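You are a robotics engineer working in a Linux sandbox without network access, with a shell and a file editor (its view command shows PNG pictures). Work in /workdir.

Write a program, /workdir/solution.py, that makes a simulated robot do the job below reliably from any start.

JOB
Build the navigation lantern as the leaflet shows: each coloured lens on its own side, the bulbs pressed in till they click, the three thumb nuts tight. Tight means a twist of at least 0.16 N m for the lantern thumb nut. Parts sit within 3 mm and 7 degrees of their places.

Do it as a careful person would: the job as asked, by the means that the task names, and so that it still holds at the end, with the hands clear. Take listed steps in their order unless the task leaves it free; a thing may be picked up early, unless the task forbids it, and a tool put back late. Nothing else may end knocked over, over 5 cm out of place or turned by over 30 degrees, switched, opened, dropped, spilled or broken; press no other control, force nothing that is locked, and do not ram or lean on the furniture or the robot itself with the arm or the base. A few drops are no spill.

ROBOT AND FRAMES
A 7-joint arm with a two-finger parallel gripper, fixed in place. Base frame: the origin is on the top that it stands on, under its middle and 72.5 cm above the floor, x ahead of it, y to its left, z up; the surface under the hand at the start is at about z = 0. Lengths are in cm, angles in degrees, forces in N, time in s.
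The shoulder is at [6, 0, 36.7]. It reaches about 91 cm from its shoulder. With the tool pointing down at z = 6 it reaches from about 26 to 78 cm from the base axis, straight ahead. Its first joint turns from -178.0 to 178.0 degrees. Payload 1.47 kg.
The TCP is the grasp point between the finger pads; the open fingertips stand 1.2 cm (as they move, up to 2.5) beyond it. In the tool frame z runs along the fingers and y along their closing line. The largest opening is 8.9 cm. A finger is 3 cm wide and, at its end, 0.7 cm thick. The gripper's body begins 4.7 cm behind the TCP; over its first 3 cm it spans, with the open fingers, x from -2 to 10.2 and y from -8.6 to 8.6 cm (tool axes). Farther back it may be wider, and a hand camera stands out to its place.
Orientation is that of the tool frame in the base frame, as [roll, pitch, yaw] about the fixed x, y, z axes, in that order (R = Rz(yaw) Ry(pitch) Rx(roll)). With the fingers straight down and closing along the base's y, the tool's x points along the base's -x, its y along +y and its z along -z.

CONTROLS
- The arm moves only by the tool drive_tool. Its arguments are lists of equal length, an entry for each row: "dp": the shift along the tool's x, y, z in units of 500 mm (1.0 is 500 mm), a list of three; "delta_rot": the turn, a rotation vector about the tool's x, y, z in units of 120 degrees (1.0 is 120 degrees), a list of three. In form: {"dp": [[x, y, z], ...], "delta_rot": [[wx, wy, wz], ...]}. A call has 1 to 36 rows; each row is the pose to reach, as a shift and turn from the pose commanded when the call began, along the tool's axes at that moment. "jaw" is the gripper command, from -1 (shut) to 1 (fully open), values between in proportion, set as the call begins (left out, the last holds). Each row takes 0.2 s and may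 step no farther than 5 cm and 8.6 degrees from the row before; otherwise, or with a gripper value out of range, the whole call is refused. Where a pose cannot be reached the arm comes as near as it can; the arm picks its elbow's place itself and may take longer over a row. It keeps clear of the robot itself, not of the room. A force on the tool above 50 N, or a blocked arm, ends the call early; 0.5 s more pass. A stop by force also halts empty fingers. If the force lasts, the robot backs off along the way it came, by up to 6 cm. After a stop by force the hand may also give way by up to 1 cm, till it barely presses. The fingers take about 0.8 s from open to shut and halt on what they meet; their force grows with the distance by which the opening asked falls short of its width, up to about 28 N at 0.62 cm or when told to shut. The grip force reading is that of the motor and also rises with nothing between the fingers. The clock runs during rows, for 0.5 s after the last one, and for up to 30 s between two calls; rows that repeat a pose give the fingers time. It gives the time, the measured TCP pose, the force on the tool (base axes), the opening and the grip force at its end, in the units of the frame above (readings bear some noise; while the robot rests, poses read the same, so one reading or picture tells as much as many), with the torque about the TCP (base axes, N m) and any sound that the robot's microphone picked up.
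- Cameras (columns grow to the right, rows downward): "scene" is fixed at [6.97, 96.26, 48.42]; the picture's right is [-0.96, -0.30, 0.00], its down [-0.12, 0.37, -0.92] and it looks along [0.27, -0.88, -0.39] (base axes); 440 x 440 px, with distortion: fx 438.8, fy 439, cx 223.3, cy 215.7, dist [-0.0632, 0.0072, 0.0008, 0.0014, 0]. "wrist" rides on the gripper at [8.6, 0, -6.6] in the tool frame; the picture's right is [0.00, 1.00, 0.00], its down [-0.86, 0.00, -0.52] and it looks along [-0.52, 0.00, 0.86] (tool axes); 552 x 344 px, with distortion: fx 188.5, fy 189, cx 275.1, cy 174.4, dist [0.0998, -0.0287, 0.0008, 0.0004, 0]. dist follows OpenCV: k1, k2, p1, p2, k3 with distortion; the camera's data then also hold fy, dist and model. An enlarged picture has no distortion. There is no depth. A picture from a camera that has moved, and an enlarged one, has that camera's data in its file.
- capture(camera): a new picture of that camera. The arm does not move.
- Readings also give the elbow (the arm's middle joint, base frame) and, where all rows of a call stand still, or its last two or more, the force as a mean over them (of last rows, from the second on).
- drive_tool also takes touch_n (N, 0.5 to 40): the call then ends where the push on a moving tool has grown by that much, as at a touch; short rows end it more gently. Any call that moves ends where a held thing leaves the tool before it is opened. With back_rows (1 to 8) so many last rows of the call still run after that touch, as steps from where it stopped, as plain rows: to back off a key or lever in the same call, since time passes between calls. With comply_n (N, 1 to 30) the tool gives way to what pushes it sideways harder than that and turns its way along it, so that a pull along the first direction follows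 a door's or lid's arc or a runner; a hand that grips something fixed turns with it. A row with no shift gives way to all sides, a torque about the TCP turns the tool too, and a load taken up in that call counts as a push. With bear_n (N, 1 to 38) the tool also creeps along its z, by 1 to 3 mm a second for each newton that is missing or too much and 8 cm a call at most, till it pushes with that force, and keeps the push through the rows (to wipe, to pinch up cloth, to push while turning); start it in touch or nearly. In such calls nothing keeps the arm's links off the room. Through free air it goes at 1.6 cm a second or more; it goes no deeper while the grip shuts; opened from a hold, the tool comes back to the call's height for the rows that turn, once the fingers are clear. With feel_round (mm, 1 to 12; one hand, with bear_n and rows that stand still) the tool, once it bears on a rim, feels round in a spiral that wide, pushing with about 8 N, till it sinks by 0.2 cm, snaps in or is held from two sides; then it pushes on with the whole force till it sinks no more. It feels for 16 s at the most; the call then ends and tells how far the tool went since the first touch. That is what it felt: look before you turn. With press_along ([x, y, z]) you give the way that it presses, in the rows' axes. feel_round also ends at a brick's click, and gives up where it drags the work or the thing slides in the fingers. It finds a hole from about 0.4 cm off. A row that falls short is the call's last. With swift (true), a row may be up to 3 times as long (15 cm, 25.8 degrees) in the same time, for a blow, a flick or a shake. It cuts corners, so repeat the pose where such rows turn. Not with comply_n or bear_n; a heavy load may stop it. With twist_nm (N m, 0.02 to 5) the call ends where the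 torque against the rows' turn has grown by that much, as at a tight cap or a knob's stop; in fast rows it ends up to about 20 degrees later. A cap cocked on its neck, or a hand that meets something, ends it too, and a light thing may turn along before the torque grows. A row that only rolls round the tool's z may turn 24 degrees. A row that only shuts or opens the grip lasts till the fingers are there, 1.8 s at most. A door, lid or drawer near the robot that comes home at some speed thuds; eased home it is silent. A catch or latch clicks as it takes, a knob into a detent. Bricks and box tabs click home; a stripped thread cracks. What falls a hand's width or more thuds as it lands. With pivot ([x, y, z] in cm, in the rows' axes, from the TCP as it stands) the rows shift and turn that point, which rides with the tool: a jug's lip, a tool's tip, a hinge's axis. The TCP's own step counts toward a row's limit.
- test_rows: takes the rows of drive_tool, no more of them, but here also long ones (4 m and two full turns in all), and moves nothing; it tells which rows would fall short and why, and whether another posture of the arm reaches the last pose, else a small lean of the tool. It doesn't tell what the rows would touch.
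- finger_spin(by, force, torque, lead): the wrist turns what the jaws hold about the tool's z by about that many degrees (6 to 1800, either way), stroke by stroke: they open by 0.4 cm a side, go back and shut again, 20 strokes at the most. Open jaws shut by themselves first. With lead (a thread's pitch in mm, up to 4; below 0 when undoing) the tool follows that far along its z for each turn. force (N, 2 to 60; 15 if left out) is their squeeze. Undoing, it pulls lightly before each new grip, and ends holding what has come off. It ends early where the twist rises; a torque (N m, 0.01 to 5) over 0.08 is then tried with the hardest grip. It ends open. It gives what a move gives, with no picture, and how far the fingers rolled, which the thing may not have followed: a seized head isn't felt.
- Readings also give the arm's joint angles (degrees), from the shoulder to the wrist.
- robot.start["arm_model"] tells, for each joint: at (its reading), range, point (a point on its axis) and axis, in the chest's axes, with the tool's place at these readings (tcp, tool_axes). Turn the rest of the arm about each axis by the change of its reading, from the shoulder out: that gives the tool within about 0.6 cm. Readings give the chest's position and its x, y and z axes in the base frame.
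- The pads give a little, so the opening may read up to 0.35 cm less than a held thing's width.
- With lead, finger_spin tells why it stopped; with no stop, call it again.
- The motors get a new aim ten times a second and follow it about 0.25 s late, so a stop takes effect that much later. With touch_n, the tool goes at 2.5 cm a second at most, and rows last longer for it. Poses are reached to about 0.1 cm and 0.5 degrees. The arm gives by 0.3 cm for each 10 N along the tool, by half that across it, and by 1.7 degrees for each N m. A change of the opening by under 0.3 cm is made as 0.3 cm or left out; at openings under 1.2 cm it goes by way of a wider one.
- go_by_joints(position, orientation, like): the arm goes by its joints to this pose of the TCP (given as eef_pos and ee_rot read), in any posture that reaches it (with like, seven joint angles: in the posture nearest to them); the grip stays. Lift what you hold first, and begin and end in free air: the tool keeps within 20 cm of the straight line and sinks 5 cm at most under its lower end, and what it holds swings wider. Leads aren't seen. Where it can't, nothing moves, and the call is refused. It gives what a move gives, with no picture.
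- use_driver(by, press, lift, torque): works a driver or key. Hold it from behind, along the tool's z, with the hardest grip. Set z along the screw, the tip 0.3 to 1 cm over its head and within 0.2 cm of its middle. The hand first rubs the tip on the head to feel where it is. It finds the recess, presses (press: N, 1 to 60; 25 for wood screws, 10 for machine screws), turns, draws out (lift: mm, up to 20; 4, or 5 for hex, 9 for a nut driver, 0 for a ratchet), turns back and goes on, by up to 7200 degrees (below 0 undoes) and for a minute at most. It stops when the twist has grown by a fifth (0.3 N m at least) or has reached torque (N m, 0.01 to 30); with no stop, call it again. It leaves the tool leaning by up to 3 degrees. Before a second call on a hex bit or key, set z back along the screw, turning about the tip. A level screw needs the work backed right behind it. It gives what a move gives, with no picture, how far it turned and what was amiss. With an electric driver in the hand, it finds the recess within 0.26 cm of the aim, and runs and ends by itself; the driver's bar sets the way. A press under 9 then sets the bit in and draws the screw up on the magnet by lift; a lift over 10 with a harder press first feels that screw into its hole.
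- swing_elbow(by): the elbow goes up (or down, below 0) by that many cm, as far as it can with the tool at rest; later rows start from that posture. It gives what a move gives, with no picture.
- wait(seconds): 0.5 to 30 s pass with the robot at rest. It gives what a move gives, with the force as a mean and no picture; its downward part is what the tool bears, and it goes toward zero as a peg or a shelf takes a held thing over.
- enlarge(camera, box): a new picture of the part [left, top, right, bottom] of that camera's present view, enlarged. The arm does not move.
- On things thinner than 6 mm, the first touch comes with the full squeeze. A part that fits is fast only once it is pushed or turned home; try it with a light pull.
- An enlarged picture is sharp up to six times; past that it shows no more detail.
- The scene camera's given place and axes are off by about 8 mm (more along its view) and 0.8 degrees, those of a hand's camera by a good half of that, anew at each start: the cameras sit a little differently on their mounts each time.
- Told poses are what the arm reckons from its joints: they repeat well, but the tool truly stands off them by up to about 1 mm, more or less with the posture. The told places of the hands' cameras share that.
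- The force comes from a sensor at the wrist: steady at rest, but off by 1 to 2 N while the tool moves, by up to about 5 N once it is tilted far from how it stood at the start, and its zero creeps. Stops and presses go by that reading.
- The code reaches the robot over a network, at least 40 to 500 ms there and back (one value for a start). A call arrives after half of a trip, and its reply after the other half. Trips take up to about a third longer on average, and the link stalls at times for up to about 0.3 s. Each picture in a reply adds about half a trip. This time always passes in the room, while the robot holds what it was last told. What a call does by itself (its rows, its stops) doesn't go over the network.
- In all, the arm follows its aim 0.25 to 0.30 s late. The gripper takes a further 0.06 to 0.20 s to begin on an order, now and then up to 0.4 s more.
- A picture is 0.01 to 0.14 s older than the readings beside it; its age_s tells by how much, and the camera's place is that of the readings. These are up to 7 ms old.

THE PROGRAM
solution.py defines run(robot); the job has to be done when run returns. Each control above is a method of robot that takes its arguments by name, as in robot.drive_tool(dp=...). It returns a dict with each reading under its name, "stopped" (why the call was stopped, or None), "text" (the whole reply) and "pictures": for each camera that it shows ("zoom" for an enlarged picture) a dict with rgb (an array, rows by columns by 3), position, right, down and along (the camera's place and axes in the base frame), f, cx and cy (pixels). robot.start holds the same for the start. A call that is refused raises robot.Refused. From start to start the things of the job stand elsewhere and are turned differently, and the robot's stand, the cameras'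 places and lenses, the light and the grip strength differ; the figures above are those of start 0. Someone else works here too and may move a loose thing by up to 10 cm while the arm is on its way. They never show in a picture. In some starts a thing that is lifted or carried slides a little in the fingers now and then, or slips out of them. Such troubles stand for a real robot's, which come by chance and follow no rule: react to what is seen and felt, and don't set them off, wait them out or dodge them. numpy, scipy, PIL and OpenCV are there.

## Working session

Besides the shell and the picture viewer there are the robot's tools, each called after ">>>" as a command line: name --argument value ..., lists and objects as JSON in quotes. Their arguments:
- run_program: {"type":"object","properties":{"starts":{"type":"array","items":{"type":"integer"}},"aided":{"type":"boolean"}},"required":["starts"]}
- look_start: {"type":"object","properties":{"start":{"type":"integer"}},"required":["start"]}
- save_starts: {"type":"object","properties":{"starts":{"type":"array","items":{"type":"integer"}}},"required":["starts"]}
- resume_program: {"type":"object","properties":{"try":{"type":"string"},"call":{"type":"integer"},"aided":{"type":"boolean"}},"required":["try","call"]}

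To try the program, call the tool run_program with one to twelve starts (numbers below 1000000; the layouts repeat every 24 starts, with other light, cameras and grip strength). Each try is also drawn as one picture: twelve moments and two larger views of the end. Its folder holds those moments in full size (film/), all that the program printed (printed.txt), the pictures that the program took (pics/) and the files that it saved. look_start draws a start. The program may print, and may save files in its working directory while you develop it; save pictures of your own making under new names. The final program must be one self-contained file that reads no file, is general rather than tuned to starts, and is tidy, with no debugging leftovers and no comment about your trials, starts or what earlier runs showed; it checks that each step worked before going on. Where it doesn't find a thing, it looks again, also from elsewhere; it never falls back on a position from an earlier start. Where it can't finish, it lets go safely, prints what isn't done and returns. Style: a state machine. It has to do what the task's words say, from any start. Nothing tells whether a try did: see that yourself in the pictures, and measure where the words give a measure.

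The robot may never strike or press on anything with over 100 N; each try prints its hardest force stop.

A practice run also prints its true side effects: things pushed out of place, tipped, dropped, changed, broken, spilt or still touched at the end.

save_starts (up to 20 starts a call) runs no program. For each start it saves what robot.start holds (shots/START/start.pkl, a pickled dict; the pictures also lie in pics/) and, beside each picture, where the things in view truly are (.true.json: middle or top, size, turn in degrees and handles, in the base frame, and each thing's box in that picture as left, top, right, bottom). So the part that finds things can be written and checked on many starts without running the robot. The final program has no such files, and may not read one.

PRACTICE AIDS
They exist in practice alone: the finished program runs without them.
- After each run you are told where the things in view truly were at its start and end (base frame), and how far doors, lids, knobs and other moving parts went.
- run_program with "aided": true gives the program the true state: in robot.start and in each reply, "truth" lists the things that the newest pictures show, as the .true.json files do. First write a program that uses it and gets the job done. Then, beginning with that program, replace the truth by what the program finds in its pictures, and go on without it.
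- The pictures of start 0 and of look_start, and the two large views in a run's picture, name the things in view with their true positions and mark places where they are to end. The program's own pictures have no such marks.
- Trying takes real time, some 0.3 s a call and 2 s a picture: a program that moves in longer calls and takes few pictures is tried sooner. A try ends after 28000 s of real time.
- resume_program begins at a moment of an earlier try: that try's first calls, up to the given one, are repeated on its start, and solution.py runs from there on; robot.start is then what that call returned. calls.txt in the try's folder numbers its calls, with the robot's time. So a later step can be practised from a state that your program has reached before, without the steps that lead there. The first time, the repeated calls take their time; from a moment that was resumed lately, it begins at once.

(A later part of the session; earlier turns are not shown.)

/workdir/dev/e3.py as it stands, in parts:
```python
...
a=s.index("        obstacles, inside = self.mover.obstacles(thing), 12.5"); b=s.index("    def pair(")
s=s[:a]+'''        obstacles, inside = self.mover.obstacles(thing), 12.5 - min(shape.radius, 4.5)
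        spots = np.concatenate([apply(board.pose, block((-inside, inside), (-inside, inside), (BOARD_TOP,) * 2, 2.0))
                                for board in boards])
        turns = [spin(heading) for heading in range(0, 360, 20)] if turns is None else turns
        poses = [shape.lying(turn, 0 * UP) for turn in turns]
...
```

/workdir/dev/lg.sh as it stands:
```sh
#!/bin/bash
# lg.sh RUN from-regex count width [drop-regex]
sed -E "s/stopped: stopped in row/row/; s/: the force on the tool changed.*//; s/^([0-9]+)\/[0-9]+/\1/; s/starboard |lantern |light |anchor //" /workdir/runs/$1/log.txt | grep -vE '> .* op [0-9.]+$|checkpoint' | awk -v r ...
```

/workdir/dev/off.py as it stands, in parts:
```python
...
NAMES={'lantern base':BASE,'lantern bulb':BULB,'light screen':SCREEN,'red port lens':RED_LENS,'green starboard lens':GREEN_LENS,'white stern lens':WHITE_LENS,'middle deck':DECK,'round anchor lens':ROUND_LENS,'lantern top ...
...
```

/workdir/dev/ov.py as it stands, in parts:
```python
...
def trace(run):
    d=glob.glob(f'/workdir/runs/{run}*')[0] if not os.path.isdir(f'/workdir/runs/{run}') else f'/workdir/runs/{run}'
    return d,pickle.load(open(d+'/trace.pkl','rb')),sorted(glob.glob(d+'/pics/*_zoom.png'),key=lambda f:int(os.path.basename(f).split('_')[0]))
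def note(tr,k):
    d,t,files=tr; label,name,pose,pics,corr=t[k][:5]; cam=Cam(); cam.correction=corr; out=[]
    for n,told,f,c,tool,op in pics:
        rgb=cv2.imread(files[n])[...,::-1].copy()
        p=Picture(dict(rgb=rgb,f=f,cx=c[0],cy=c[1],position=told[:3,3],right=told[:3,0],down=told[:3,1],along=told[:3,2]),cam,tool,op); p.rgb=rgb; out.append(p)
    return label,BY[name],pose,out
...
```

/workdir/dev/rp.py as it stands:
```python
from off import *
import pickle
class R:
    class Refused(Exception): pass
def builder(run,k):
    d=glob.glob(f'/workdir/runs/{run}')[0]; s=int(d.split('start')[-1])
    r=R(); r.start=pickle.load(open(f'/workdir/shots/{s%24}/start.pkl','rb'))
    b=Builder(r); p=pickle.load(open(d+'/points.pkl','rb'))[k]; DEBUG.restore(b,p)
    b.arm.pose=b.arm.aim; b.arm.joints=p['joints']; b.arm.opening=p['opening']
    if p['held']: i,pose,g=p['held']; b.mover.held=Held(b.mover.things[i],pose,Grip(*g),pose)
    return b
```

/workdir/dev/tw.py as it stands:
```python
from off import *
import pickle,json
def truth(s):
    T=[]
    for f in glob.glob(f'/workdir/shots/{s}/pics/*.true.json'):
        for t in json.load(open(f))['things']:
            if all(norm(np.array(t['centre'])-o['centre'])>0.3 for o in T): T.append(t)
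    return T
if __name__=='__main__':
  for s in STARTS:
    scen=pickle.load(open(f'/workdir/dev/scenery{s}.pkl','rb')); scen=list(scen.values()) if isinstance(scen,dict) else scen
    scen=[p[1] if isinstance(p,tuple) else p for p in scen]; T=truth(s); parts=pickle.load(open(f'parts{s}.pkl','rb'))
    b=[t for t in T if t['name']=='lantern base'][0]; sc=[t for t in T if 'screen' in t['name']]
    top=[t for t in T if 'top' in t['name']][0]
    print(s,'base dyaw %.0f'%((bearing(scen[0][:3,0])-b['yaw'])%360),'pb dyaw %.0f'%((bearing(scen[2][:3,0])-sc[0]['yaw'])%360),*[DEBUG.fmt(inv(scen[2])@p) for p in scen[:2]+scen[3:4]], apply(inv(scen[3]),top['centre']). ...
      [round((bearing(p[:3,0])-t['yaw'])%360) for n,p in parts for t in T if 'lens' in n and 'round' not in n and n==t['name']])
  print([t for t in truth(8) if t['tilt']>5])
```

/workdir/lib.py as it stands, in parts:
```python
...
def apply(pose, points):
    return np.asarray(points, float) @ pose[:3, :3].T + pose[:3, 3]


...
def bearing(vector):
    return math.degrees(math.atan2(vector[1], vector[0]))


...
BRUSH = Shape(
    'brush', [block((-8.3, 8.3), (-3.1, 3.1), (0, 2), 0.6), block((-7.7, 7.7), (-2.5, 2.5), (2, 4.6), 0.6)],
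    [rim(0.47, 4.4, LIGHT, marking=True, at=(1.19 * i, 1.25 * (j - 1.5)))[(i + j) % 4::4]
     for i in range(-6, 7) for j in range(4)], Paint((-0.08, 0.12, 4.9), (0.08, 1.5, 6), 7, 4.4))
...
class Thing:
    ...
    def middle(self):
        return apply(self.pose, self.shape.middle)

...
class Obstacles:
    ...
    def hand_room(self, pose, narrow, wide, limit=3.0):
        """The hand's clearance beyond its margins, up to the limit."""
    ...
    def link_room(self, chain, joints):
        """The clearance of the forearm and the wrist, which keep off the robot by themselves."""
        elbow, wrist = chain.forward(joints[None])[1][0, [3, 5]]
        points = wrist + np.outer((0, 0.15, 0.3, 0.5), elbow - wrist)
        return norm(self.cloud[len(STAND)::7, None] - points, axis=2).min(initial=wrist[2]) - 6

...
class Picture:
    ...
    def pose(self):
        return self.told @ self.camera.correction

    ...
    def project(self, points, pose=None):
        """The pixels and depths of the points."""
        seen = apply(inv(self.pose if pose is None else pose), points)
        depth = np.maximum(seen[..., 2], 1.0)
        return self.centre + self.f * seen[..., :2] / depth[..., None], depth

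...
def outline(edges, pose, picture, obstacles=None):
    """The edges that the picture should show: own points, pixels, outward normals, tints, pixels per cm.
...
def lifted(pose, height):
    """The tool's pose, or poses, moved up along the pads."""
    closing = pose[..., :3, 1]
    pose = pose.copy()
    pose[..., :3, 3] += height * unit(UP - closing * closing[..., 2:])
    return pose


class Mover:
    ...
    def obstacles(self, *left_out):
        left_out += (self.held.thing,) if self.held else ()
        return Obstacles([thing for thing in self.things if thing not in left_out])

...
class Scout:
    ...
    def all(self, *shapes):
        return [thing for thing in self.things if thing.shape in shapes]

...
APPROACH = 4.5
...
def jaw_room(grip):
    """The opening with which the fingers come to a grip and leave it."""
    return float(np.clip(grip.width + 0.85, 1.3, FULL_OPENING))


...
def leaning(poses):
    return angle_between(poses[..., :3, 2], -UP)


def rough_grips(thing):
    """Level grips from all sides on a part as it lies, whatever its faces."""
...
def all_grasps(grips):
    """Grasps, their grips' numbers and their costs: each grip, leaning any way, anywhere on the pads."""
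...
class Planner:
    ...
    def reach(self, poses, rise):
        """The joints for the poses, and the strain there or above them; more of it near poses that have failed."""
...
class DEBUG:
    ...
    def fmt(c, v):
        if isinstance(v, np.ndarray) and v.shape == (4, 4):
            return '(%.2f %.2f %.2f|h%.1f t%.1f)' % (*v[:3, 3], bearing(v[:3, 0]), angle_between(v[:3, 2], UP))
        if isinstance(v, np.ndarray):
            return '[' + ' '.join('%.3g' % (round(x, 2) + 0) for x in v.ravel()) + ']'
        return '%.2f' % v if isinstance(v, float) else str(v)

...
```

```bash
cd /workdir; sed -n '305,324p' runs/026_start11/log.txt | cut -c1-120; cat > dev/t4.py <<'E'
from rp import *
b=builder('026_start11',18)
for t in b.mover.things: print(t.shape.name, DEBUG.fmt(t.pose), t.middle.round(1), t in b.seated)
E
cd dev; OMP_NUM_THREADS=1 python t4.py; cat pl.py | head -50
```

```text
628/1078 SETBACK the bulb has gone from its place
628/1078 checkpoint 15
628/1078 == RECOVER 10
631/1081 == CHOOSE 10
631/1081 checkpoint 16
633/1086 #146 examine bulb (26.80 -66.93 1.29|h-5.5 t7.6) 0.59
633/1088 #147 examine bulb (26.97 -61.15 1.24|h2.4 t6.0) 0.60
633/1091 #148 examine bulb (27.45 -56.04 4.65|h179.1 t170.2) 0.55
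633/1093 #149 examine bulb (27.21 -50.15 4.44|h179.8 t171.6) 0.46
640/1101 #150 inspect bulb (26.16 -61.14 2.63|h151.8 t166.6) 0.48
646/1109 #151 inspect bulb (25.87 -67.72 2.66|h-101.9 t137.4) 0.26
654/1117 #152 inspect bulb (26.86 -56.31 2.88|h-79.8 t142.9) 0.35
657/1123 #153 examine bulb (26.43 -66.99 1.15|h-5.6 t4.1) 0.61
657/1124 #154 examine bulb (26.65 -61.47 0.86|h4.4 t1.6) 0.53
657/1125 #155 examine bulb (26.52 -55.66 0.76|h6.8 t3.9) 0.52
657/1127 #156 examine bulb (26.59 -50.07 1.01|h-1.6 t3.1) 0.57
657/1130 #157 examine bulb (56.01 -67.16 1.04|h100.2 t86.4) 0.85
671/1142 #158 inspect bulb (56.15 -67.20 0.79|h154.1 t86.7) 0.88
671/1151 SETBACK no way to grasp the bulb
671/1151 checkpoint 17
leaflet (50.04 -34.71 0.05|h-0.5 t0.0) [ 57.4 -34.8  13.1] False
lantern base (29.29 -35.32 -0.02|h177.6 t0.0) [ 29.3 -35.3   8.1] False
parts board (31.61 -59.04 -0.03|h-0.1 t0.0) [ 31.6 -59.    1.5] False
lens board (31.66 -8.86 0.04|h-0.4 t0.0) [31.7 -8.9  1.3] False
brush (59.57 -71.32 0.00|h83.0 t0.0) [ 59.6 -71.3   2.3] False
red port lens (29.29 -35.32 3.38|h-126.1 t0.0) [ 26.6 -39.    5.6] True
green starboard lens (29.29 -35.32 3.38|h121.4 t0.0) [ 26.9 -31.4   5.6] True
round anchor lens (44.00 -22.50 0.67|h-72.4 t12.8) [ 44.1 -23.    2.9] False
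white stern lens (29.29 -35.32 3.38|h-2.4 t0.0) [ 33.4 -35.5   5.6] True
lantern top (36.49 3.07 1.70|h-121.3 t13.2) [36.5  3.4  2.9] False
middle deck (29.35 -35.35 7.92|h177.7 t0.0) [ 29.3 -35.4   8.9] True
bulb (32.09 -35.43 3.43|h12.6 t0.0) [ 32.1 -35.4   5.2] True
bulb (27.64 -37.58 3.43|h12.6 t0.0) [ 27.6 -37.6   5.2] True
bulb (27.84 -32.93 3.43|h-167.4 t0.0) [ 27.8 -32.9   5.2] True
thumb nut (37.00 -65.07 0.75|h-0.9 t0.0) [ 37.  -65.1   1.5] False
thumb nut (41.15 -72.79 0.02|h-88.6 t19.0) [ 41.2 -73.    0.7] False
thumb nut (32.63 -64.73 0.68|h107.3 t7.5) [ 32.6 -64.6   1.4] False
light screen (30.46 -32.81 3.38|h-114.9 t0.0) [ 30.5 -32.8   5.5] True
light screen (30.24 -37.91 3.38|h-69.9 t0.0) [ 30.2 -37.9   5.5] True
light screen (26.54 -35.20 3.38|h-2.4 t0.0) [ 26.5 -35.2   5.5] True
bulb (56.15 -67.20 0.79|h91.5 t86.7) [ 56.1 -65.4   0.9] False
from tw import *
import pickle,sys
from multiprocessing import Pool
class R0: pass
ALL=os.environ.get('ALL')
def world(s):
    r=R0(); r.start=pickle.load(open(f'/workdir/shots/{s}/start.pkl','rb'))
    arm=Arm(r); cam=Camera(r,arm); things=[]; mv=Mover(arm,cam,things); sc=Scout(mv); pl=Planner(mv,sc)
    T=truth(s); scr=[t for t in T if 'screen' in t['name']]; R=spin(scr[0]['yaw']+90)
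    c=np.mean([t['centre'] for t in scr],0)*[1,1,0]; assert len(scr)==3
    pb=rigid(c)@R@shift(11,-0.5,0)
    things+=[Thing(PARTS_BOARD,pb),Thing(LENS_BOARD,pb@shift(0,49.5,0)),Thing(LEAFLET,pb@shift(18.5,25,0))]
    for t in T:
        if t['name'] not in NAMES: continue
        sh=NAMES[t['name']]; c=np.array(t['centre'])
        if sh is BASE: things.append(Thing(sh,rigid(c*[1,1,0])@spin(t['yaw']-90))); continue
        R=spin(t['yaw']+(90 if 'lens' in sh.name else 0))@pitch(t['tilt'])
        things.append(Thing(sh,sh.standard(rigid(c)@R@shift(*-sh.middle))))
    return mv,sc,pl
def go(s):
    mv,sc,pl=world(s); out=[f'start {s} base '+DEBUG.fmt(sc.all(BASE)[0].pose)]; seated=[]
    for step in STEPS:
        seat=sc.all(step.carrier)[0].pose@step.seat; goals=seat_goals(step,sc.all(step.carrier)[0])
        loose=[t for t in sc.all(step.shape) if t not in seated]
        if not loose: continue
        th=min(loose,key=lambda t:(t.tilt>20,awkwardness(t.middle))); msg=f'  {step.shape.name[:12]:12s} {DEBUG.fmt(th.pose)}'
        for k in range(4):
            t=time.time(); m=pl.plan(th,goals) or (msg:=msg+" ROUGH") and pl.shifting(th,goals); dt=time.time()-t
            if m is None: msg+=f' NO PLAN {dt:.1f}s'; break
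            done=any(np.allclose(m.goal,g) for g in goals.poses)
            msg+=f' | {"seat" if done else "park"} {leaning(th.pose@m.grasp):.0f}>{leaning(m.goal@m.grasp):.0f} {dt:.1f}s'
            th.pose=m.goal
            if done: break
        th.pose=seat; seated.append(th); (out.append(msg) if ALL or 'NO' in msg or 'ROUGH' in msg or msg.count('| ')>2 or ('park' in msg and th.shape not in (BULB,NUT)) else 0)
    return '\n'.join(out)
if __name__=='__main__':
    for o in Pool(2).imap(go,[int(a) for a in sys.argv[1:]] or range(24)): print(o,flush=True)
```

View /workdir/runs/026_start11/film/11_949s.png

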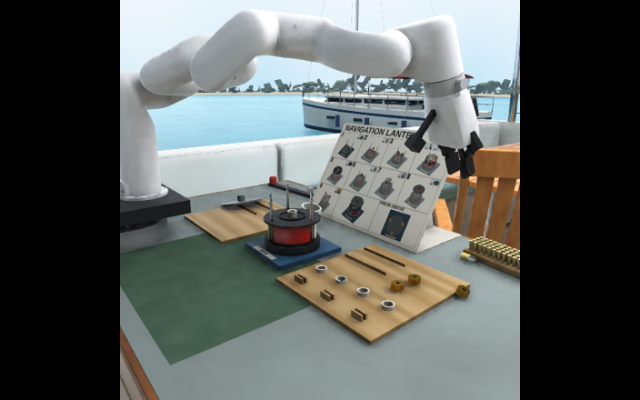

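```bash
cd /workdir; cat > dev/t4.py <<'E'
from rp import *
import lib
b=builder('026_start11',18)
th=b.mover.things[-1]; pl=b.planner
for name,grips in (('own',th.shape.grips),('rough',rough_grips(th))):
    grasps,numbers,costs=all_grasps(grips); picks=th.pose@grasps
    ch=np.flatnonzero((leaning(picks)<80)&(abs(picks[:,2,1])<0.7))
    j,st=pl.reach(picks[ch],APPROACH); ok=np.isfinite(st)
    ob=b.mover.obstacles(); res=[]
    for k in np.flatnonzero(ok):
        g=grips[numbers[ch[k]]]; op=jaw_room(g)
        room=min(ob.hand_room(lifted(picks[ch[k]],h),op-0.1,op,0.4) for h in (0,0.7,1.5,3,4.5))
        res.append((room,leaning(picks[ch[k]]),bearing(picks[ch[k]][:3,1]),st[k],g.width,ob.link_room(pl.chain,j[k]),*j[k].round()))
    print(name,len(ch),ok.sum()); print(np.array(sorted(res,reverse=True)[:8]).round(2))
E
cd dev; OMP_NUM_THREADS=1 python t4.py; python - <<'E'
import sys; sys.path.insert(0,'/workdir/dev')
from tw import *
for t in truth(11):
    if 'brush' in t['name'] or 'bulb' in t['name'] or t['name'] not in NAMES: print(t)
E
```

```text
own 2850 506
[[ -0.42  33.66 179.57   0.05   1.6    4.9  -55.    88.     0.    35.    28.    29.    19.  ]
 [ -0.48  38.94 179.57   0.05   1.6    4.64 -52.    81.     0.    52.    27.     9.    20.  ]
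 [ -0.54  33.66 179.57   0.04   1.6    5.17 -54.    86.     0.    39.    29.    27.    17.  ]
 [ -0.6   33.66 179.57   0.13   1.6    4.57 -55.    89.     0.    32.    27.    30.    20.  ]
 [ -0.64  38.94 179.57   0.05   1.6    4.43 -52.    82.     0.    51.    27.    10.    21.  ]
 [ -0.67  38.94 179.57   0.05   1.6    4.74 -51.    81.     0.    53.    28.     8.    19.  ]
 [ -0.68  33.66 179.57   0.04   1.6    5.39 -54.    84.     0.    42.    31.    25.    16.  ]
 [ -0.72  33.66 179.57   0.05   1.6    4.9  -54.    87.     0.    37.    29.    28.    18.  ]]
rough 8610 993
[[  -0.23   60.96 -110.      0.3     3.88    2.26  -58.     86.      0.     43.     96.     33.   -118.  ]
 [  -0.23   60.96 -110.      0.3     3.88    2.06  -58.     87.      0.     42.     96.     33.   -118.  ]
 [  -0.25   60.96 -110.      0.3     3.88    2.57  -58.     86.      0.     43.     96.     33.   -118.  ]
 [  -0.25   50.96 -110.      0.24    3.88    3.43  -57.     87.      0.     40.     74.     29.    -97.  ]
 [  -0.26   40.96 -110.      0.27    3.88    3.73  -56.     89.      0.     33.     48.     32.    -73.  ]
 [  -0.29   60.96 -110.      0.3     3.88    1.89  -58.     88.      0.     41.     95.     33.   -117.  ]
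 [  -0.32   60.96 -110.      0.29    3.88    2.37  -58.     87.      0.     42.     95.     33.   -117.  ]
 [  -0.32   60.96 -110.      0.29    3.88    2.19  -58.     88.      0.     40.     95.     32.   -116.  ]]
{'name': 'lantern bulb', 'centre': [56.0, -65.4, 0.8], 'size': [1.6, 1.6, 3.6], 'yaw': 0.0, 'tilt': 90, 'foot_top_z': [-0.3, 1.9], 'box': [72, 174, 98, 182]}
{'name': 'lantern bulb', 'centre': [26.5, -55.5, 2.7], 'size': [1.6, 1.6, 3.6], 'yaw': -90.0, 'tilt': 0, 'foot_top_z': [0.9, 4.5]}
{'name': 'lantern bulb', 'centre': [26.5, -61.5, 2.7], 'size': [1.6, 1.6, 3.6], 'yaw': -90.0, 'tilt': 0, 'foot_top_z': [0.9, 4.5]}
{'name': 'lantern bulb', 'centre': [29.1, -69.0, 1.7], 'size': [1.6, 1.6, 3.6], 'yaw': -154.0, 'tilt': 90, 'foot_top_z': [0.9, 2.5]}
```

```bash
cd /workdir; cat > dev/t5.py <<'E'
from ov import *
from rp import builder
b=builder('026_start11',18); br=b.scout.all(BRUSH)[0]
tr=trace('026_start11'); label,shape,pose,pics=note(tr,158); ims=[]
for p in pics+note(tr,157)[3]:
    im=p.rgb.copy()
    for x,y in p.project(br.cloud)[0]: cv2.circle(im,(int(round(x*8)),int(round(y*8))),9,(255,0,255),-1,cv2.LINE_AA,3)
    h,w=im.shape[:2]; ims.append(cv2.resize(im,(round(w*360/h),360)))
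cv2.imwrite('/workdir/pics/v.png',np.hstack(ims)[...,::-1])
E
cd dev; OMP_NUM_THREADS=1 python t5.py
```

```text
(no output)
```

View /workdir/pics/v.png

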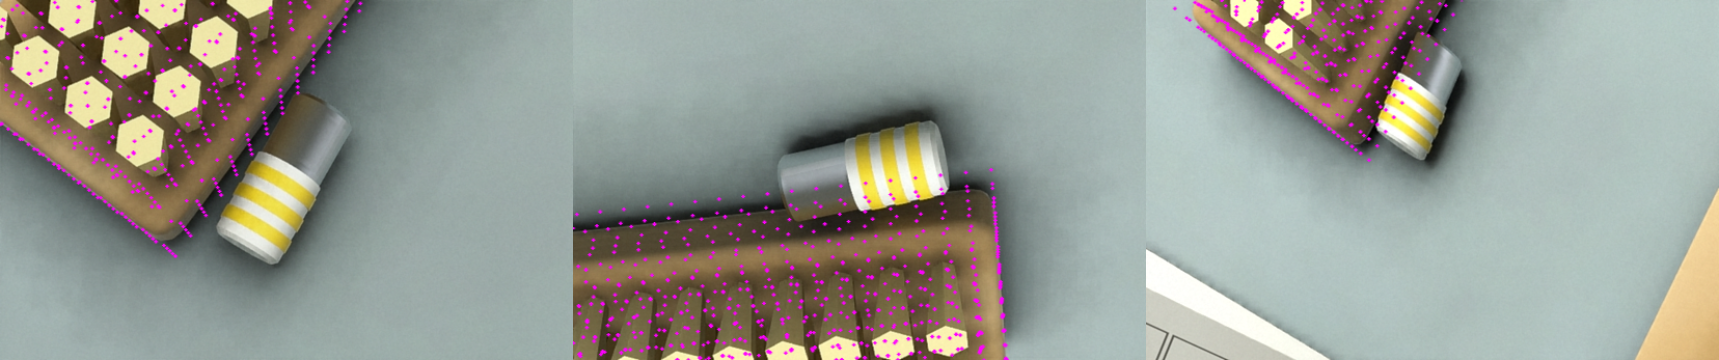

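```bash
cd /workdir; n=$(grep -n "SETBACK" runs/026_start16/log.txt | head -1 | cut -d: -f1); sed -n "$((n-12)),$((n+40))p" runs/026_start16/log.txt | grep -v checkpoint | sed -E "s/stopped: stopped in row/row/; s/: the force on the tool changed.*//; s/^([0-9]+)\/[0-9]+/\1/" | cut -c1-170
```

```text
322 lower to 1.55 with 4 at 1.56 [0.1 0 -0.2]
324    > [28 -12.2 7.93] F [1.6 -0.5 -5.1] op 1.57 row 4
324 lower to -0.30 with 22 at -0.04 [1.6 -0.5 -5.1]
326 == CHECK 2
326 #65 check bulb (28.09 -12.11 3.52|h-150.0 t0.5) 0.93 [0.03 0.02 0.06] 0.08
326 == CHOOSE 3
336 #66 inspect light screen (20.58 -38.49 0.86|h89.9 t0.4) 0.79
336 == PICK 3
344 #67 last look light screen (20.63 -38.39 0.87|h90.0 t0.1) 0.91 [0.03 0.09 0]
348 closed 0.29 0.30 lean 10.02
349    > [20.6 -38.7 10.6] F [-0.1 0.2 0.1] op 0.00 row 3: the held thing left the tool; the stopped in row 3: the held thing left the tool; the commande
349 SETBACK the light screen did not come up
349 == RECOVER 3
352 == CHOOSE 3
357 #68 inspect light screen (20.63 -46.46 0.89|h89.9 t0.2) 0.86
357 == PICK 3
363 #69 last look light screen (20.62 -46.43 0.89|h89.9 t0.1) 0.89 [-0.01 0.03 -0.01]
367 closed 0.29 0.30 lean 10.04
368 == CARRY 3
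368 #70 in hand light screen (20.73 -46.50 5.43|h90.2 t0.5) 0.87 0.87 0 [-0.02 -0.06 -0.04] [0.1 -0.35 -0.04]
373 == SEAT 3
373 #71 in hand light screen (26.94 -14.58 16.51|h179.8 t0.1) 0.62 0.62 0 [-0.02 -0.06 -0.03] [-0.05 -0.38 -0.1]
373 #72 sight sockets (29.62 -14.44 0.01|h-179.9 t0.0) 0.52 [0 0.01 0] [0 0 0.03]
379 lower to 2.30 with 4 at 2.24 [-0.2 0.3 0.3]
379 #73 in hand light screen (26.87 -14.41 5.72|h179.9 t0.1) 0.82 0.82 0 [-0.02 -0.07 -0.04] [0.19 -0.14 0.08]
379 #74 sight sockets (29.65 -14.45 0.01|h-180.0 t0.0) 0.55 [0.03 0.01 0] [0 0 -0.01]
380 lower to 2.00 with 4 at 1.95 [-0.2 0.4 0.5]
381 lower to 0.80 with 3 at 0.72 [-0.1 0.2 0]
383    > [27.1 -14.5 8.69] F [-0.4 0.3 0.2] op 0.29 row 2
383 lower to -0.15 with 7 at 0.10 [-0.4 0.3 0.2]
385 == CHECK 3
385 #75 check light screen (26.87 -14.42 3.47|h-179.5 t0.9) 0.55 [0.01 0.04 0.06] 0.10
385 == CHOOSE 4
395 #76 inspect light screen (20.60 -30.46 0.84|h-89.9 t0.2) 0.80
395 == PICK 4
401 #77 last look light screen (20.62 -30.40 0.84|h-90.0 t0.1) 0.76 [0.02 0.05 0]
405 closed 0.29 0.30 lean 10.02
407 == CARRY 4
407 #78 in hand light screen (20.68 -30.39 5.45|h-89.8 t0.2) 0.86 0.86 0 [-0.06 -0.06 -0.08] [0.21 -0.25 -0.16]
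415 == SEAT 4
415 #79 in hand light screen (30.80 -16.99 16.46|h112.6 t0.6) 0.71 0.71 0 [-0.04 -0.07 -0.06] [-0.03 -0.71 -0.27]
415 #80 sight sockets (29.62 -14.46 0.01|h-180.0 t0.0) 0.45 [0 0 0] [0 0 -0.03]
422 lower to 2.30 with 4 at 2.22 [-0.5 0 0.1]
422 #81 in hand light screen (30.68 -16.95 5.68|h112.6 t0.1) 0.83 0.83 0 [-0.05 -0.07 -0.07] [-0.06 -0.48 -0.16]
422 #82 sight sockets (29.56 -14.35 0.01|h-180.0 t0.0) 0.37 [-0.07 0.11 0] [0 0 -0.03]
423 lower to 2.00 with 4 at 2.01 [-0.2 -0.2 0.3]
424 lower to 0.80 with 3 at 0.82 [0 -0.2 0.6]
425 lower to -0.15 with 7 at -0.05 [-0.9 0.4 3.8]
428 == CHECK 4
```

```bash
cd /workdir; n=$(grep -n "did not come up" runs/026_start23/log.txt | head -1 | cut -d: -f1); sed -n "$((n-7)),$((n+10))p" runs/026_start23/log.txt | grep -v checkpoint | sed -E "s/stopped: stopped in row/row/; s/: the force on the tool changed.*//; s/^([0-9]+)\/[0-9]+/\1/" | cut -c1-170; echo;  n=$(grep -n "did not get down" runs/026_start20/log.txt | head -1 | cut -d: -f1); sed -n "$((n-5)),$((n+40))p" runs/026_start20/log.txt | grep -v checkpoint | sed -E "s/stopped: stopped in row/row/; s/: the force on the tool changed.*//; s/^([0-9]+)\/[0-9]+/\1/" | cut -c1-170
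```

```text
378 == CHOOSE 3
384 #82 inspect light screen (20.56 -50.50 0.89|h89.2 t0.8) 0.80
384 == PICK 3
389 #83 last look light screen (20.49 -50.50 0.88|h89.7 t0.1) 0.74 [-0.04 0 0]
393 closed 0.28 0.30 lean 10.04
395    > [20.4 -50.2 10.8] F [0.2 0.3 -0.4] op 0.00 row 3: the held thing left the tool; the stopped in row 3: the held thing left the tool; the commande
395 SETBACK the light screen did not come up
395 == RECOVER 3
397 == CHOOSE 3
402 #84 inspect light screen (20.41 -58.57 1.00|h90.2 t0.1) 0.70
402 == PICK 3
409 #85 last look light screen (20.39 -58.60 0.99|h90.1 t0.0) 0.89 [-0.03 -0.03 -0.01]
414 closed 0.28 0.30 lean 10.03
415 == CARRY 3
415 #86 in hand light screen (20.29 -58.50 5.43|h89.9 t1.3) 0.84 0.84 0 [-0.05 0.07 -0.06] [0.04 -1.06 -0.03]

468 #96 inspect green starboard lens (10.98 1.56 0.90|h-0.0 t0.9) 0.79
468 == PICK 6
479 #97 last look green starboard lens (10.98 1.54 0.83|h0.1 t0.1) 0.90 [-0.04 -0.02 0]
480    > [15.9 1.63 8.56] F [-0.5 0.3 1.4] op 8.88 out of reach, approached as far as the arm can: row 1 (row 1: the arm would meet the robot's body; short by 0.7 cm and 
480 SETBACK the fingers did not get down to the green starboard lens
480 == RECOVER 6
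483 == CHOOSE 6
488 #98 inspect green starboard lens (11.01 1.53 0.89|h0.2 t0.9) 0.77
488 == PICK 6
498 #99 last look green starboard lens (10.93 1.53 0.84|h0.3 t0.1) 0.90 [-0.11 0 0.01]
500    > [15.9 1.55 8.2] F [-0.7 0.2 1.1] op 8.88 out of reach, approached as far as the arm can: row 1 (row 1: the arm would meet the robot's body; short by 0.3 cm and 0
500 SETBACK the fingers did not get down to the green starboard lens
500 == RECOVER 6
502 == CHOOSE 6
507 #100 inspect green starboard lens (11.01 1.55 0.90|h0.2 t0.9) 0.76
507 == PICK 6
518 #101 last look green starboard lens (10.98 1.55 0.84|h0.2 t0.1) 0.90 [-0.06 0 0]
522 closed 8.20 8.22 lean 30.05
523    > [15.9 1.57 7.11] F [-0.8 0.3 0.8] op 8.20 out of reach, approached as far as the arm can: row 3 (row 3: the arm would meet the robot's body; short by 1.3 cm and 
523 SETBACK the green starboard lens did not come up
523 == RECOVER 6
525    > [15.9 1.58 7.09] F [-0.7 0.2 0.9] op 8.20 out of reach, approached as far as the arm can: row 1 (row 1: the arm would meet the robot's body; short by 1.5 cm and 
525 == CARRY 6
525 #102 in hand green starboard lens (11.08 1.65 3.92|h-0.4 t1.6) 0.76 0.76 0 [-0.01 -0.09 0] [0.16 1.55 0.59]
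528    > [15.9 1.58 7.09] F [-0.7 0.3 0.8] op 8.20 out of reach, approached as far as the arm can: row 1 (row 1: the arm would meet the robot's body; short by 2.0 cm and 
532 == PARK 6
532 #103 in hand green starboard lens (31.82 -8.17 5.48|h-79.8 t1.8) 0.72 0.73 0 [-0.06 -0.08 0.07] [0.18 -0.22 0.58]
536    > [32.7 -13.6 3.95] F [-0.1 -0.5 1.3] op 8.20 row 10
536 lower to -0.30 with 3 at -0.09 [-0.1 -0.5 1.3]
538 == CHOOSE 6
546 #104 inspect green starboard lens (31.90 -8.67 0.87|h-79.7 t0.4) 0.66
546 == PICK 6
554 #105 last look green starboard lens (31.88 -8.68 0.86|h-81.4 t0.2) 0.68 [-0.03 -0.02 -0.02]
558 closed 0.65 0.64 lean 0.22
559 == CARRY 6
559 #106 in hand green starboard lens (31.94 -8.47 5.38|h-82.4 t0.6) 0.77 0.77 0 [0 -0.14 0] [0.55 0.28 0.86]
568 == SEAT 6
568 #107 in hand green starboard lens (26.13 -28.09 16.65|h122.5 t4.4) 0.58 0.59 0 [0.05 -0.17 -0.04] [1.13 -3.9 -1.95]
568 == CARRY 6
```

```bash
cd /workdir; dev/lg.sh 026_start16 '^428 == CHECK 4' 70 150 'examine|in hand|sight|lower to'; echo ------; dev/lg.sh 026_start23 '^4[0-9][0-9] == CHECK 4' 14 150 'examine|in hand|sight|lower to'; grep -c . runs/026_start*/printed.txt | head -20; for s in 0 1 5 9 11 13 16 17 20 23; do echo "$s: $(grep -c 'left the tool' runs/026_start$s/log.txt) $(grep -c 'not in the fingers' runs/026_start$s/log.txt)"; done
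```

```text
428 == CHECK 4
428 #83 check screen (30.68 -17.01 3.40|h115.1 t0.6) 0.50 [0 0 0] 0.13
436 #84 inspect screen (30.61 -17.09 3.36|h112.5 t0.4) 0.49
436 == CHOOSE 5
450 #89 inspect screen (19.10 -38.45 1.64|h-89.7 t110.8) 0.67
450 == PICK 5
465 #90 last look screen (15.17 -38.46 0.09|h90.4 t69.4) 0.82 [0.09 -0.02 -0.02]
469 closed 3.71 3.71 lean 30.62
470 == CARRY 5
473 == PARK 5
478 == CHOOSE 5
486 #91 inspect screen (29.86 -40.08 1.01|h120.0 t87.3) 0.79
486 == PICK 5
523 #92 last look screen (29.94 -39.97 1.01|h119.8 t87.3) 0.69 [0.09 0.11 0]
528    > [31.8 -39.4 3.78] F [0.7 0.2 1.7] op 2.59 row 1: the held thing left the tool; the stopped in row 1: the held thing left the tool; the comman
528 closed 2.59 5.36 lean 3.12
528 SETBACK the screen is not in the fingers
528 == RECOVER 5
530 == CHOOSE 5
543 #98 inspect screen (30.47 -40.87 0.89|h126.1 t87.8) 0.80
543 == PICK 5
578 #99 last look screen (30.42 -40.98 0.88|h126.5 t87.8) 0.89 [-0.05 -0.11 0]
582 closed 2.91 4.63 lean 2.27
582 SETBACK the screen is not in the fingers
582 == RECOVER 5
585 == CHOOSE 5
596 #104 inspect screen (30.64 -41.36 0.94|h134.3 t87.2) 0.79
596 == PICK 5
631 #105 last look screen (30.65 -41.39 0.92|h134.5 t87.3) 0.79 [0.02 -0.03 -0.02]
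633    > [32 -40.1 3.73] F [-0.4 0.4 -0.4] op 5.50 row 2
633 SETBACK the fingers did not get down to the screen
633 == RECOVER 5
636 == CHOOSE 5
641 #106 inspect screen (30.72 -41.35 1.14|h135.0 t92.0) 0.79
641 == PICK 5
676 #107 last look screen (33.74 -38.29 0.98|h-44.7 t88.0) 0.89 [-0.02 0.02 -0.01]
680 closed 3.71 5.18 lean 2.14
682 == CARRY 5
689 == PARK 5
692    > [26.3 13.7 3.42] F [0 0.3 0.6] op 3.71 row 9
695 == CHOOSE 5
701 #108 inspect screen (26.84 13.31 1.04|h-129.8 t90.2) 0.79
701 == PICK 5
736 #109 last look screen (23.51 16.02 1.01|h50.3 t89.8) 0.87 [-0.03 -0.04 -0.02]
740 closed 4.32 5.30 lean 0.52
742 == CARRY 5
745 == PARK 5
751 == CHOOSE 5
755 travel True [-2 -39 50 168 41 48 -35] [39 -29 0 171 0 38 -6]
761 #110 inspect screen (23.72 15.66 1.04|h99.6 t89.5) 0.79
761 == PICK 5
796 #111 last look screen (23.63 15.63 1.02|h99.8 t89.4) 0.65 [-0.09 -0.03 -0.02]
799 closed 3.71 5.38 lean 0.66
801 == CARRY 5
802    > [25.7 18.3 7.77] F [-0.3 0.6 0.2] op 2.11 row 1: the held thing left the tool; the stopped in row 1: the held thing left the tool; the comman
802 SETBACK the arm was stopped on its way
802 == RECOVER 5
805 == CHOOSE 5
813 #114 inspect screen (27.17 19.72 1.16|h-56.9 t91.6) 0.80
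813 == PICK 5
848 #115 last look screen (23.49 17.38 1.02|h122.8 t88.3) 0.70 [-0.07 0 -0.02]
852 closed 2.59 4.21 lean 1.72
852 SETBACK the screen is not in the fingers
852 == RECOVER 5
855 == CHOOSE 5
864 #118 inspect screen (27.07 19.66 1.06|h-52.8 t91.8) 0.79
864 == PICK 5
902 #119 last look screen (23.73 17.06 0.92|h127.3 t88.2) 0.81 [0.08 -0.01 0]
906 closed 4.32 4.74 lean 0.08
907 == CARRY 5
------
473 == CHECK 4
473 #99 check screen (30.53 -37.81 3.49|h-70.9 t0.6) 0.64 [0.03 -0.01 0.08] 0.11
473 == CHOOSE 5
479 #100 scenery brush None 0
486 #104 inspect screen (20.40 -50.46 0.84|h88.2 t0.2) 0.82
486 == PICK 5
494 #105 last look screen (20.26 -50.40 0.84|h88.4 t0.1) 0.76 [-0.14 0.05 0]
498 closed 0.28 0.30 lean 0.08
500 == CARRY 5
503 == SEAT 5
516 == CHECK 5
516 #111 check screen (30.90 -32.75 3.32|h63.2 t0.9) 0.56 [0.02 -0.03 -0.08] 0.11
516 == CHOOSE 6
523 #112 inspect green lens (15.74 -0.06 0.98|h-5.7 t0.7) 0.74
runs/026_start0/printed.txt:17
runs/026_start1/printed.txt:21
runs/026_start11/printed.txt:16
runs/026_start13/printed.txt:18
runs/026_start16/printed.txt:8
runs/026_start17/printed.txt:16
runs/026_start20/printed.txt:8
runs/026_start23/printed.txt:24
runs/026_start5/printed.txt:16
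runs/026_start7/printed.txt:16
runs/026_start8/printed.txt:16
runs/026_start9/printed.txt:18
0: 0 0
1: 0 0
5: 0 0
9: 0 0
11: 0 0
13: 0 0
16: 4 4
17: 0 0
20: 1 0
23: 1 0
```

```bash
cd /workdir; n=$(grep -n "left the tool" runs/026_start20/log.txt | head -1 | cut -d: -f1); sed -n "$((n-9)),$((n+16))p" runs/026_start20/log.txt | grep -v checkpoint | sed -E "s/stopped: stopped in row/row/; s/: the force on the tool changed.*//; s/^([0-9]+)\/[0-9]+/\1/" | cut -c1-150; grep -l "left the tool" runs/0*/log.txt;  for r in runs/02[1-5]*/log.txt; do grep -B3 "left the tool" $r | cut -c1-140; done
```

```text
1869 == CHOOSE 12
1877 #479 inspect lantern top (31.77 6.37 1.59|h88.5 t0.4) 0.67
1877 #480 holes lantern top (31.77 6.37 1.59|h88.5 t0.4) 0.82
1877 == PICK 12
1890 #481 last look lantern top (31.82 6.30 1.62|h88.5 t0.2) 0.78 [0.05 -0.08 0.03]
1894 closed 2.40 2.40 lean 0.17
1895 == CARRY 12
1895 #482 in hand lantern top (31.92 6.28 6.19|h88.2 t0.1) 0.81 0.81 0 [-0.02 -0.08 0.02] [0.22 -0.23 0.09]
1899    > [32.5 4.85 19.8] F [-0.1 -0.6 -0.4] op 1.40 row 4: the held thing left the tool; the stopped in row 4: the held thing left the tool; the com
1899 SETBACK the arm was stopped on its way
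1899 == RECOVER 12
1901 == CHOOSE 12
1903 #483 examine lantern top (32.64 6.68 1.63|h87.3 t0.8) 0.74
1911 #484 inspect lantern top (32.60 6.72 1.60|h87.1 t0.2) 0.68
1911 #485 holes lantern top (32.60 6.72 1.60|h87.1 t0.2) 0.86
1918 #486 inspect lantern top (32.63 6.71 1.60|h87.1 t0.4) 0.68
1918 #487 holes lantern top (32.63 6.71 1.60|h87.1 t0.4) 0.88
1918 == PICK 12
1927 #488 last look lantern top (32.65 6.63 1.64|h87.1 t0.2) 0.76 [0.01 -0.08 0.03]
1931 closed 2.40 2.40 lean 0.18
1932 == CARRY 12
1932 #489 in hand lantern top (32.77 6.63 6.08|h87.1 t0.2) 0.79 0.79 0 [0.06 -0.08 0.06] [0.06 0.13 0.33]
1938 == SEAT 12
runs/021_start0/log.txt
runs/026_start16/log.txt
runs/026_start20/log.txt
runs/026_start23/log.txt
640/782    > [27.6 35.4 2.95] F [-0.5 0.1 -0.6] op 6.45 joints allow a turn about the tool's z of: [220.0, -220.0]
642/788    > [27.6 35.5 3.15] F [-1.1 -0.5 4.5] op 5.68 joints allow a turn about the tool's z of: [220.0, -220.0]
642/788 closed 5.68 5.68 lean 1.17
643/790    > [27.6 35.4 6.39] F [-0.7 0.3 -0.5] op 1.67 stopped: stopped in row 3: the held thing left the tool; the commanded pose is now t
```

```bash
cd /workdir; for s in 0 1 5 9 11 13 16 17 20 23; do echo "== $s"; grep SETBACK runs/026_start$s/log.txt | sed -E 's/^([0-9]+)\/[0-9]+ SETBACK/\1/' | awk '{k=$0; sub(/^[0-9]+ /,"",k); if(k!=p){printf "%s%s", (NR>1?"; ":""), $0}; p=k} END{print ""}' | cut -c1-700; done
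```

```text
== 0
296 the bulb has gone from its place; 1023 the lantern top is not in its seat; 1071 no sight of a lantern top
== 1
26 no sight of the lens board; 908 the green starboard lens met something over its seat; 1826 the round anchor lens is not where it was; 1834 the round anchor lens has gone from its place
== 5
3555 the arm could not follow its way
== 9
560 the light screen has gone from its place; 926 the red port lens does not sit right; 1271 the lantern top is not in its seat; 1335 no sight of a lantern top
== 11
615 the bulb has gone from its place; 671 no way to grasp the bulb
== 13
675 the green starboard lens met something over its seat; 1140 the red port lens does not sit right; 1436 the lantern top is not in its seat; 1514 no sight of a lantern top
== 16
349 the light screen did not come up; 528 the light screen is not in the fingers; 633 the fingers did not get down to the light screen; 802 the arm was stopped on its way; 852 the light screen is not in the fingers
== 17
10556 the lantern top is not in its seat; 10628 no sight of a lantern top
== 20
480 the fingers did not get down to the green starboard lens; 523 the green starboard lens did not come up; 1348 the green starboard lens is not where it was; 1799 the round anchor lens is not where it was; 1807 the round anchor lens has gone from its place; 1899 the arm was stopped on its way
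== 23
27 no sight of the parts board; 395 the light screen did not come up; 618 the green starboard lens met something over its seat; 881 the red port lens does not sit right; 984 the bulb has gone from its place; 1144 the lantern top is not in its seat; 1197 no sight of a lantern top
```

```bash
cd /workdir; cat dev/ih3.py; cat dev/ih2.py; cat > dev/t6.py <<'E'
from ov import *
ims=[]
for run,k in [a.split(':') for a in sys.argv[1:]]:
    tr=trace(run); label,shape,pose,pics=note(tr,int(k)); p=pics[0]
    px=p.project(apply(pose,shape.cloud))[0]; lo=np.maximum(px.min(0)-12,0).astype(int); hi=np.minimum(px.max(0)+12,p.size).astype(int)
    z=600/(hi-lo).max(); im=cv2.resize(p.rgb[lo[1]:hi[1],lo[0]:hi[0]],None,fx=z,fy=z,interpolation=cv2.INTER_CUBIC)
    im=(255*(im/255.)**0.7).astype(np.uint8)
    for x,y in (outline(shape.edges,pose,p).pixels-lo+0.5)*z-0.5: cv2.circle(im,(int(round(x*8)),int(round(y*8))),12,(255,0,255),-1,cv2.LINE_AA,3)
    c=np.zeros((600,600,3),np.uint8); c[:min(600,im.shape[0]),:min(600,im.shape[1])]=im[:600,:600]; ims.append(c)
cv2.imwrite('/workdir/pics/v.png',np.hstack(ims)[...,::-1])
E
cd dev; grep -E "in hand (green|red)" ../runs/026_start17/log.txt | head -4 | cut -c1-170;  grep -E "inspect (green|red)" ../runs/026_start17/log.txt | head -2 | cut -c1-170; OMP_NUM_THREADS=1 python t6.py 026_start17:96 026_start20:106 026_start20:104
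```

```text
from ih2 import *
C={k:(shape,pads,own,p) for k,shape,pads,own,p in cases('026_start17')}
ims=[]
for k in (96,97,101):
    shape,pads,own,p=C[k]; pose=pads@own
    px=p.project(apply(pose,[polar(5.4,-47,0),polar(5.4,47,0),polar(5.4,-47,4.5),polar(5.4,47,4.5)]))[0]
    dist=norm(apply(pose,[polar(5.4,-47,2),polar(5.4,47,2)])-p.eye,axis=1); e=int(np.argmin(dist))
    c=px[[e,e+2]].mean(0)+[12,14]; kk=600/norm(px[e]-px[e+2])/2.6
    im=cv2.warpAffine(p.rgb,np.float32([[kk,0,210-kk*c[0]],[0,kk,260-kk*c[1]]]),(420,600),flags=cv2.INTER_CUBIC)
    for x,y in (outline(shape.edges,pose,p).pixels-c)*kk+[210,260]: cv2.circle(im,(int(round(x*8)),int(round(y*8))),10,(255,0,255),-1,cv2.LINE_AA,3)
    ims.append(im)
cv2.imwrite('/workdir/pics/v.png',np.hstack(ims)[...,::-1])
from ov import *
import re
from multiprocessing import Pool
TIGHT=(0.03,0.06,0.03,0.6,0.3,0.6)
def cases(run):
    tr=trace(run); out=[]; own=None; n=0
    for l in open(tr[0]+'/log.txt'):
        if ' closed ' in l: own=None; n=0
        m=re.search(r'#(\d+) in hand (.*?) \(.*\) ([\d.-]+) ([\d.-]+) (\d+) \[(.*?)\] \[(.*?)\]',l)
        if m and re.search('port|starb|stern|screen',m[2]) and n<5 and len(out)<70:
            k=int(m[1]); label,shape,pose,(p,)=note(tr,k); g=shape.grips[0]; n+=1
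            pads=p.tool@shift(z=tip_reach(g.width)-g.depth)
            if own is None: own=inv(rigid(np.array(m[6].split(),float),np.array(m[7].split(),float)))@inv(pads)@pose
            out.append((k,shape,pads,own,p))
    return out
def go(run):
    res=[]
    for k,shape,pads,own,p in cases(run):
        row=[]
        for fake in (np.eye(4),rigid((0,0,-0.2),(0,4,0)),rigid((0,0,-0.35),(0,-5,0))):
            o=fake@own; near=fit(shape,pads@o,[p],TIGHT,0.08,pads); s0=support(shape,near,[p])
            frees=[fit(shape,pads@rigid((0,0,z),(0,a,0))@o,[p],(0.05,0.06,0.12,0.6,2,0.6),0.12,pads) for z in (0.25,0.5) for a in (0,-7,7)]
            sc=[support(shape,f,[p]) for f in frees]; f=frees[int(np.argmax(sc))]; d=inv(pads)@f@inv(o)
            row+=[s0,max(sc)-s0,d[2,3],turn_of(d)[1]]
        res.append((run[-2:],k,shape.name[:5],row))
    return res
if __name__=='__main__':
    R=sum(Pool(2).map(go,[f'026_start{s}' for s in (0,9,11,13,16,17,20,23)]),[]); pickle.dump(R,open('ih2.pkl','wb'))
    for name in ('green','red p','white','light'):
        A=np.array([r[3] for r in R if r[2]==name]); print(name,len(A))
        for j in range(3): print('  s0',np.percentile(A[:,4*j],[0,10,50,90,100]).round(2),'gain',np.percentile(A[:,4*j+1],[0,10,50,90,100]).round(2),'z',np.percentile(A[:,4*j+2],[10,50,90]).round(2),'rot',np.percentile(A[:,4*j+3],[10,50,90]).round(1))
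    print([(r[0],r[1],r[2],np.round(r[3][:4],2).tolist()) for r in R if r[3][1]>0.06][:25])
434/737 #90 in hand green starboard lens (14.08 75.50 5.41|h2.5 t4.1) 0.77 0.79 0 [0.11 -0.01 0.22] [1.78 -2.68 1.64]
441/749 #91 in hand green starboard lens (38.75 23.31 5.33|h-81.2 t2.9) 0.77 0.77 0 [0.01 -0.06 0.02] [-1.12 2.65 1.1]
441/753 #92 in hand green starboard lens (38.77 23.33 5.33|h-81.6 t3.0) 0.80 0.80 0 [-0.01 -0.03 -0.01] [-0.33 -0.04 0.36]
445/760 #93 in hand green starboard lens (38.59 23.46 5.42|h-80.2 t0.3) 0.80 0.80 0 [0 -0.03 -0.01] [-0.3 0.07 0.18]
420/722 #88 inspect green starboard lens (14.25 75.37 0.88|h3.4 t0.2) 0.66
458/777 #94 inspect green starboard lens (38.70 23.50 0.97|h-80.1 t0.4) 0.63
```

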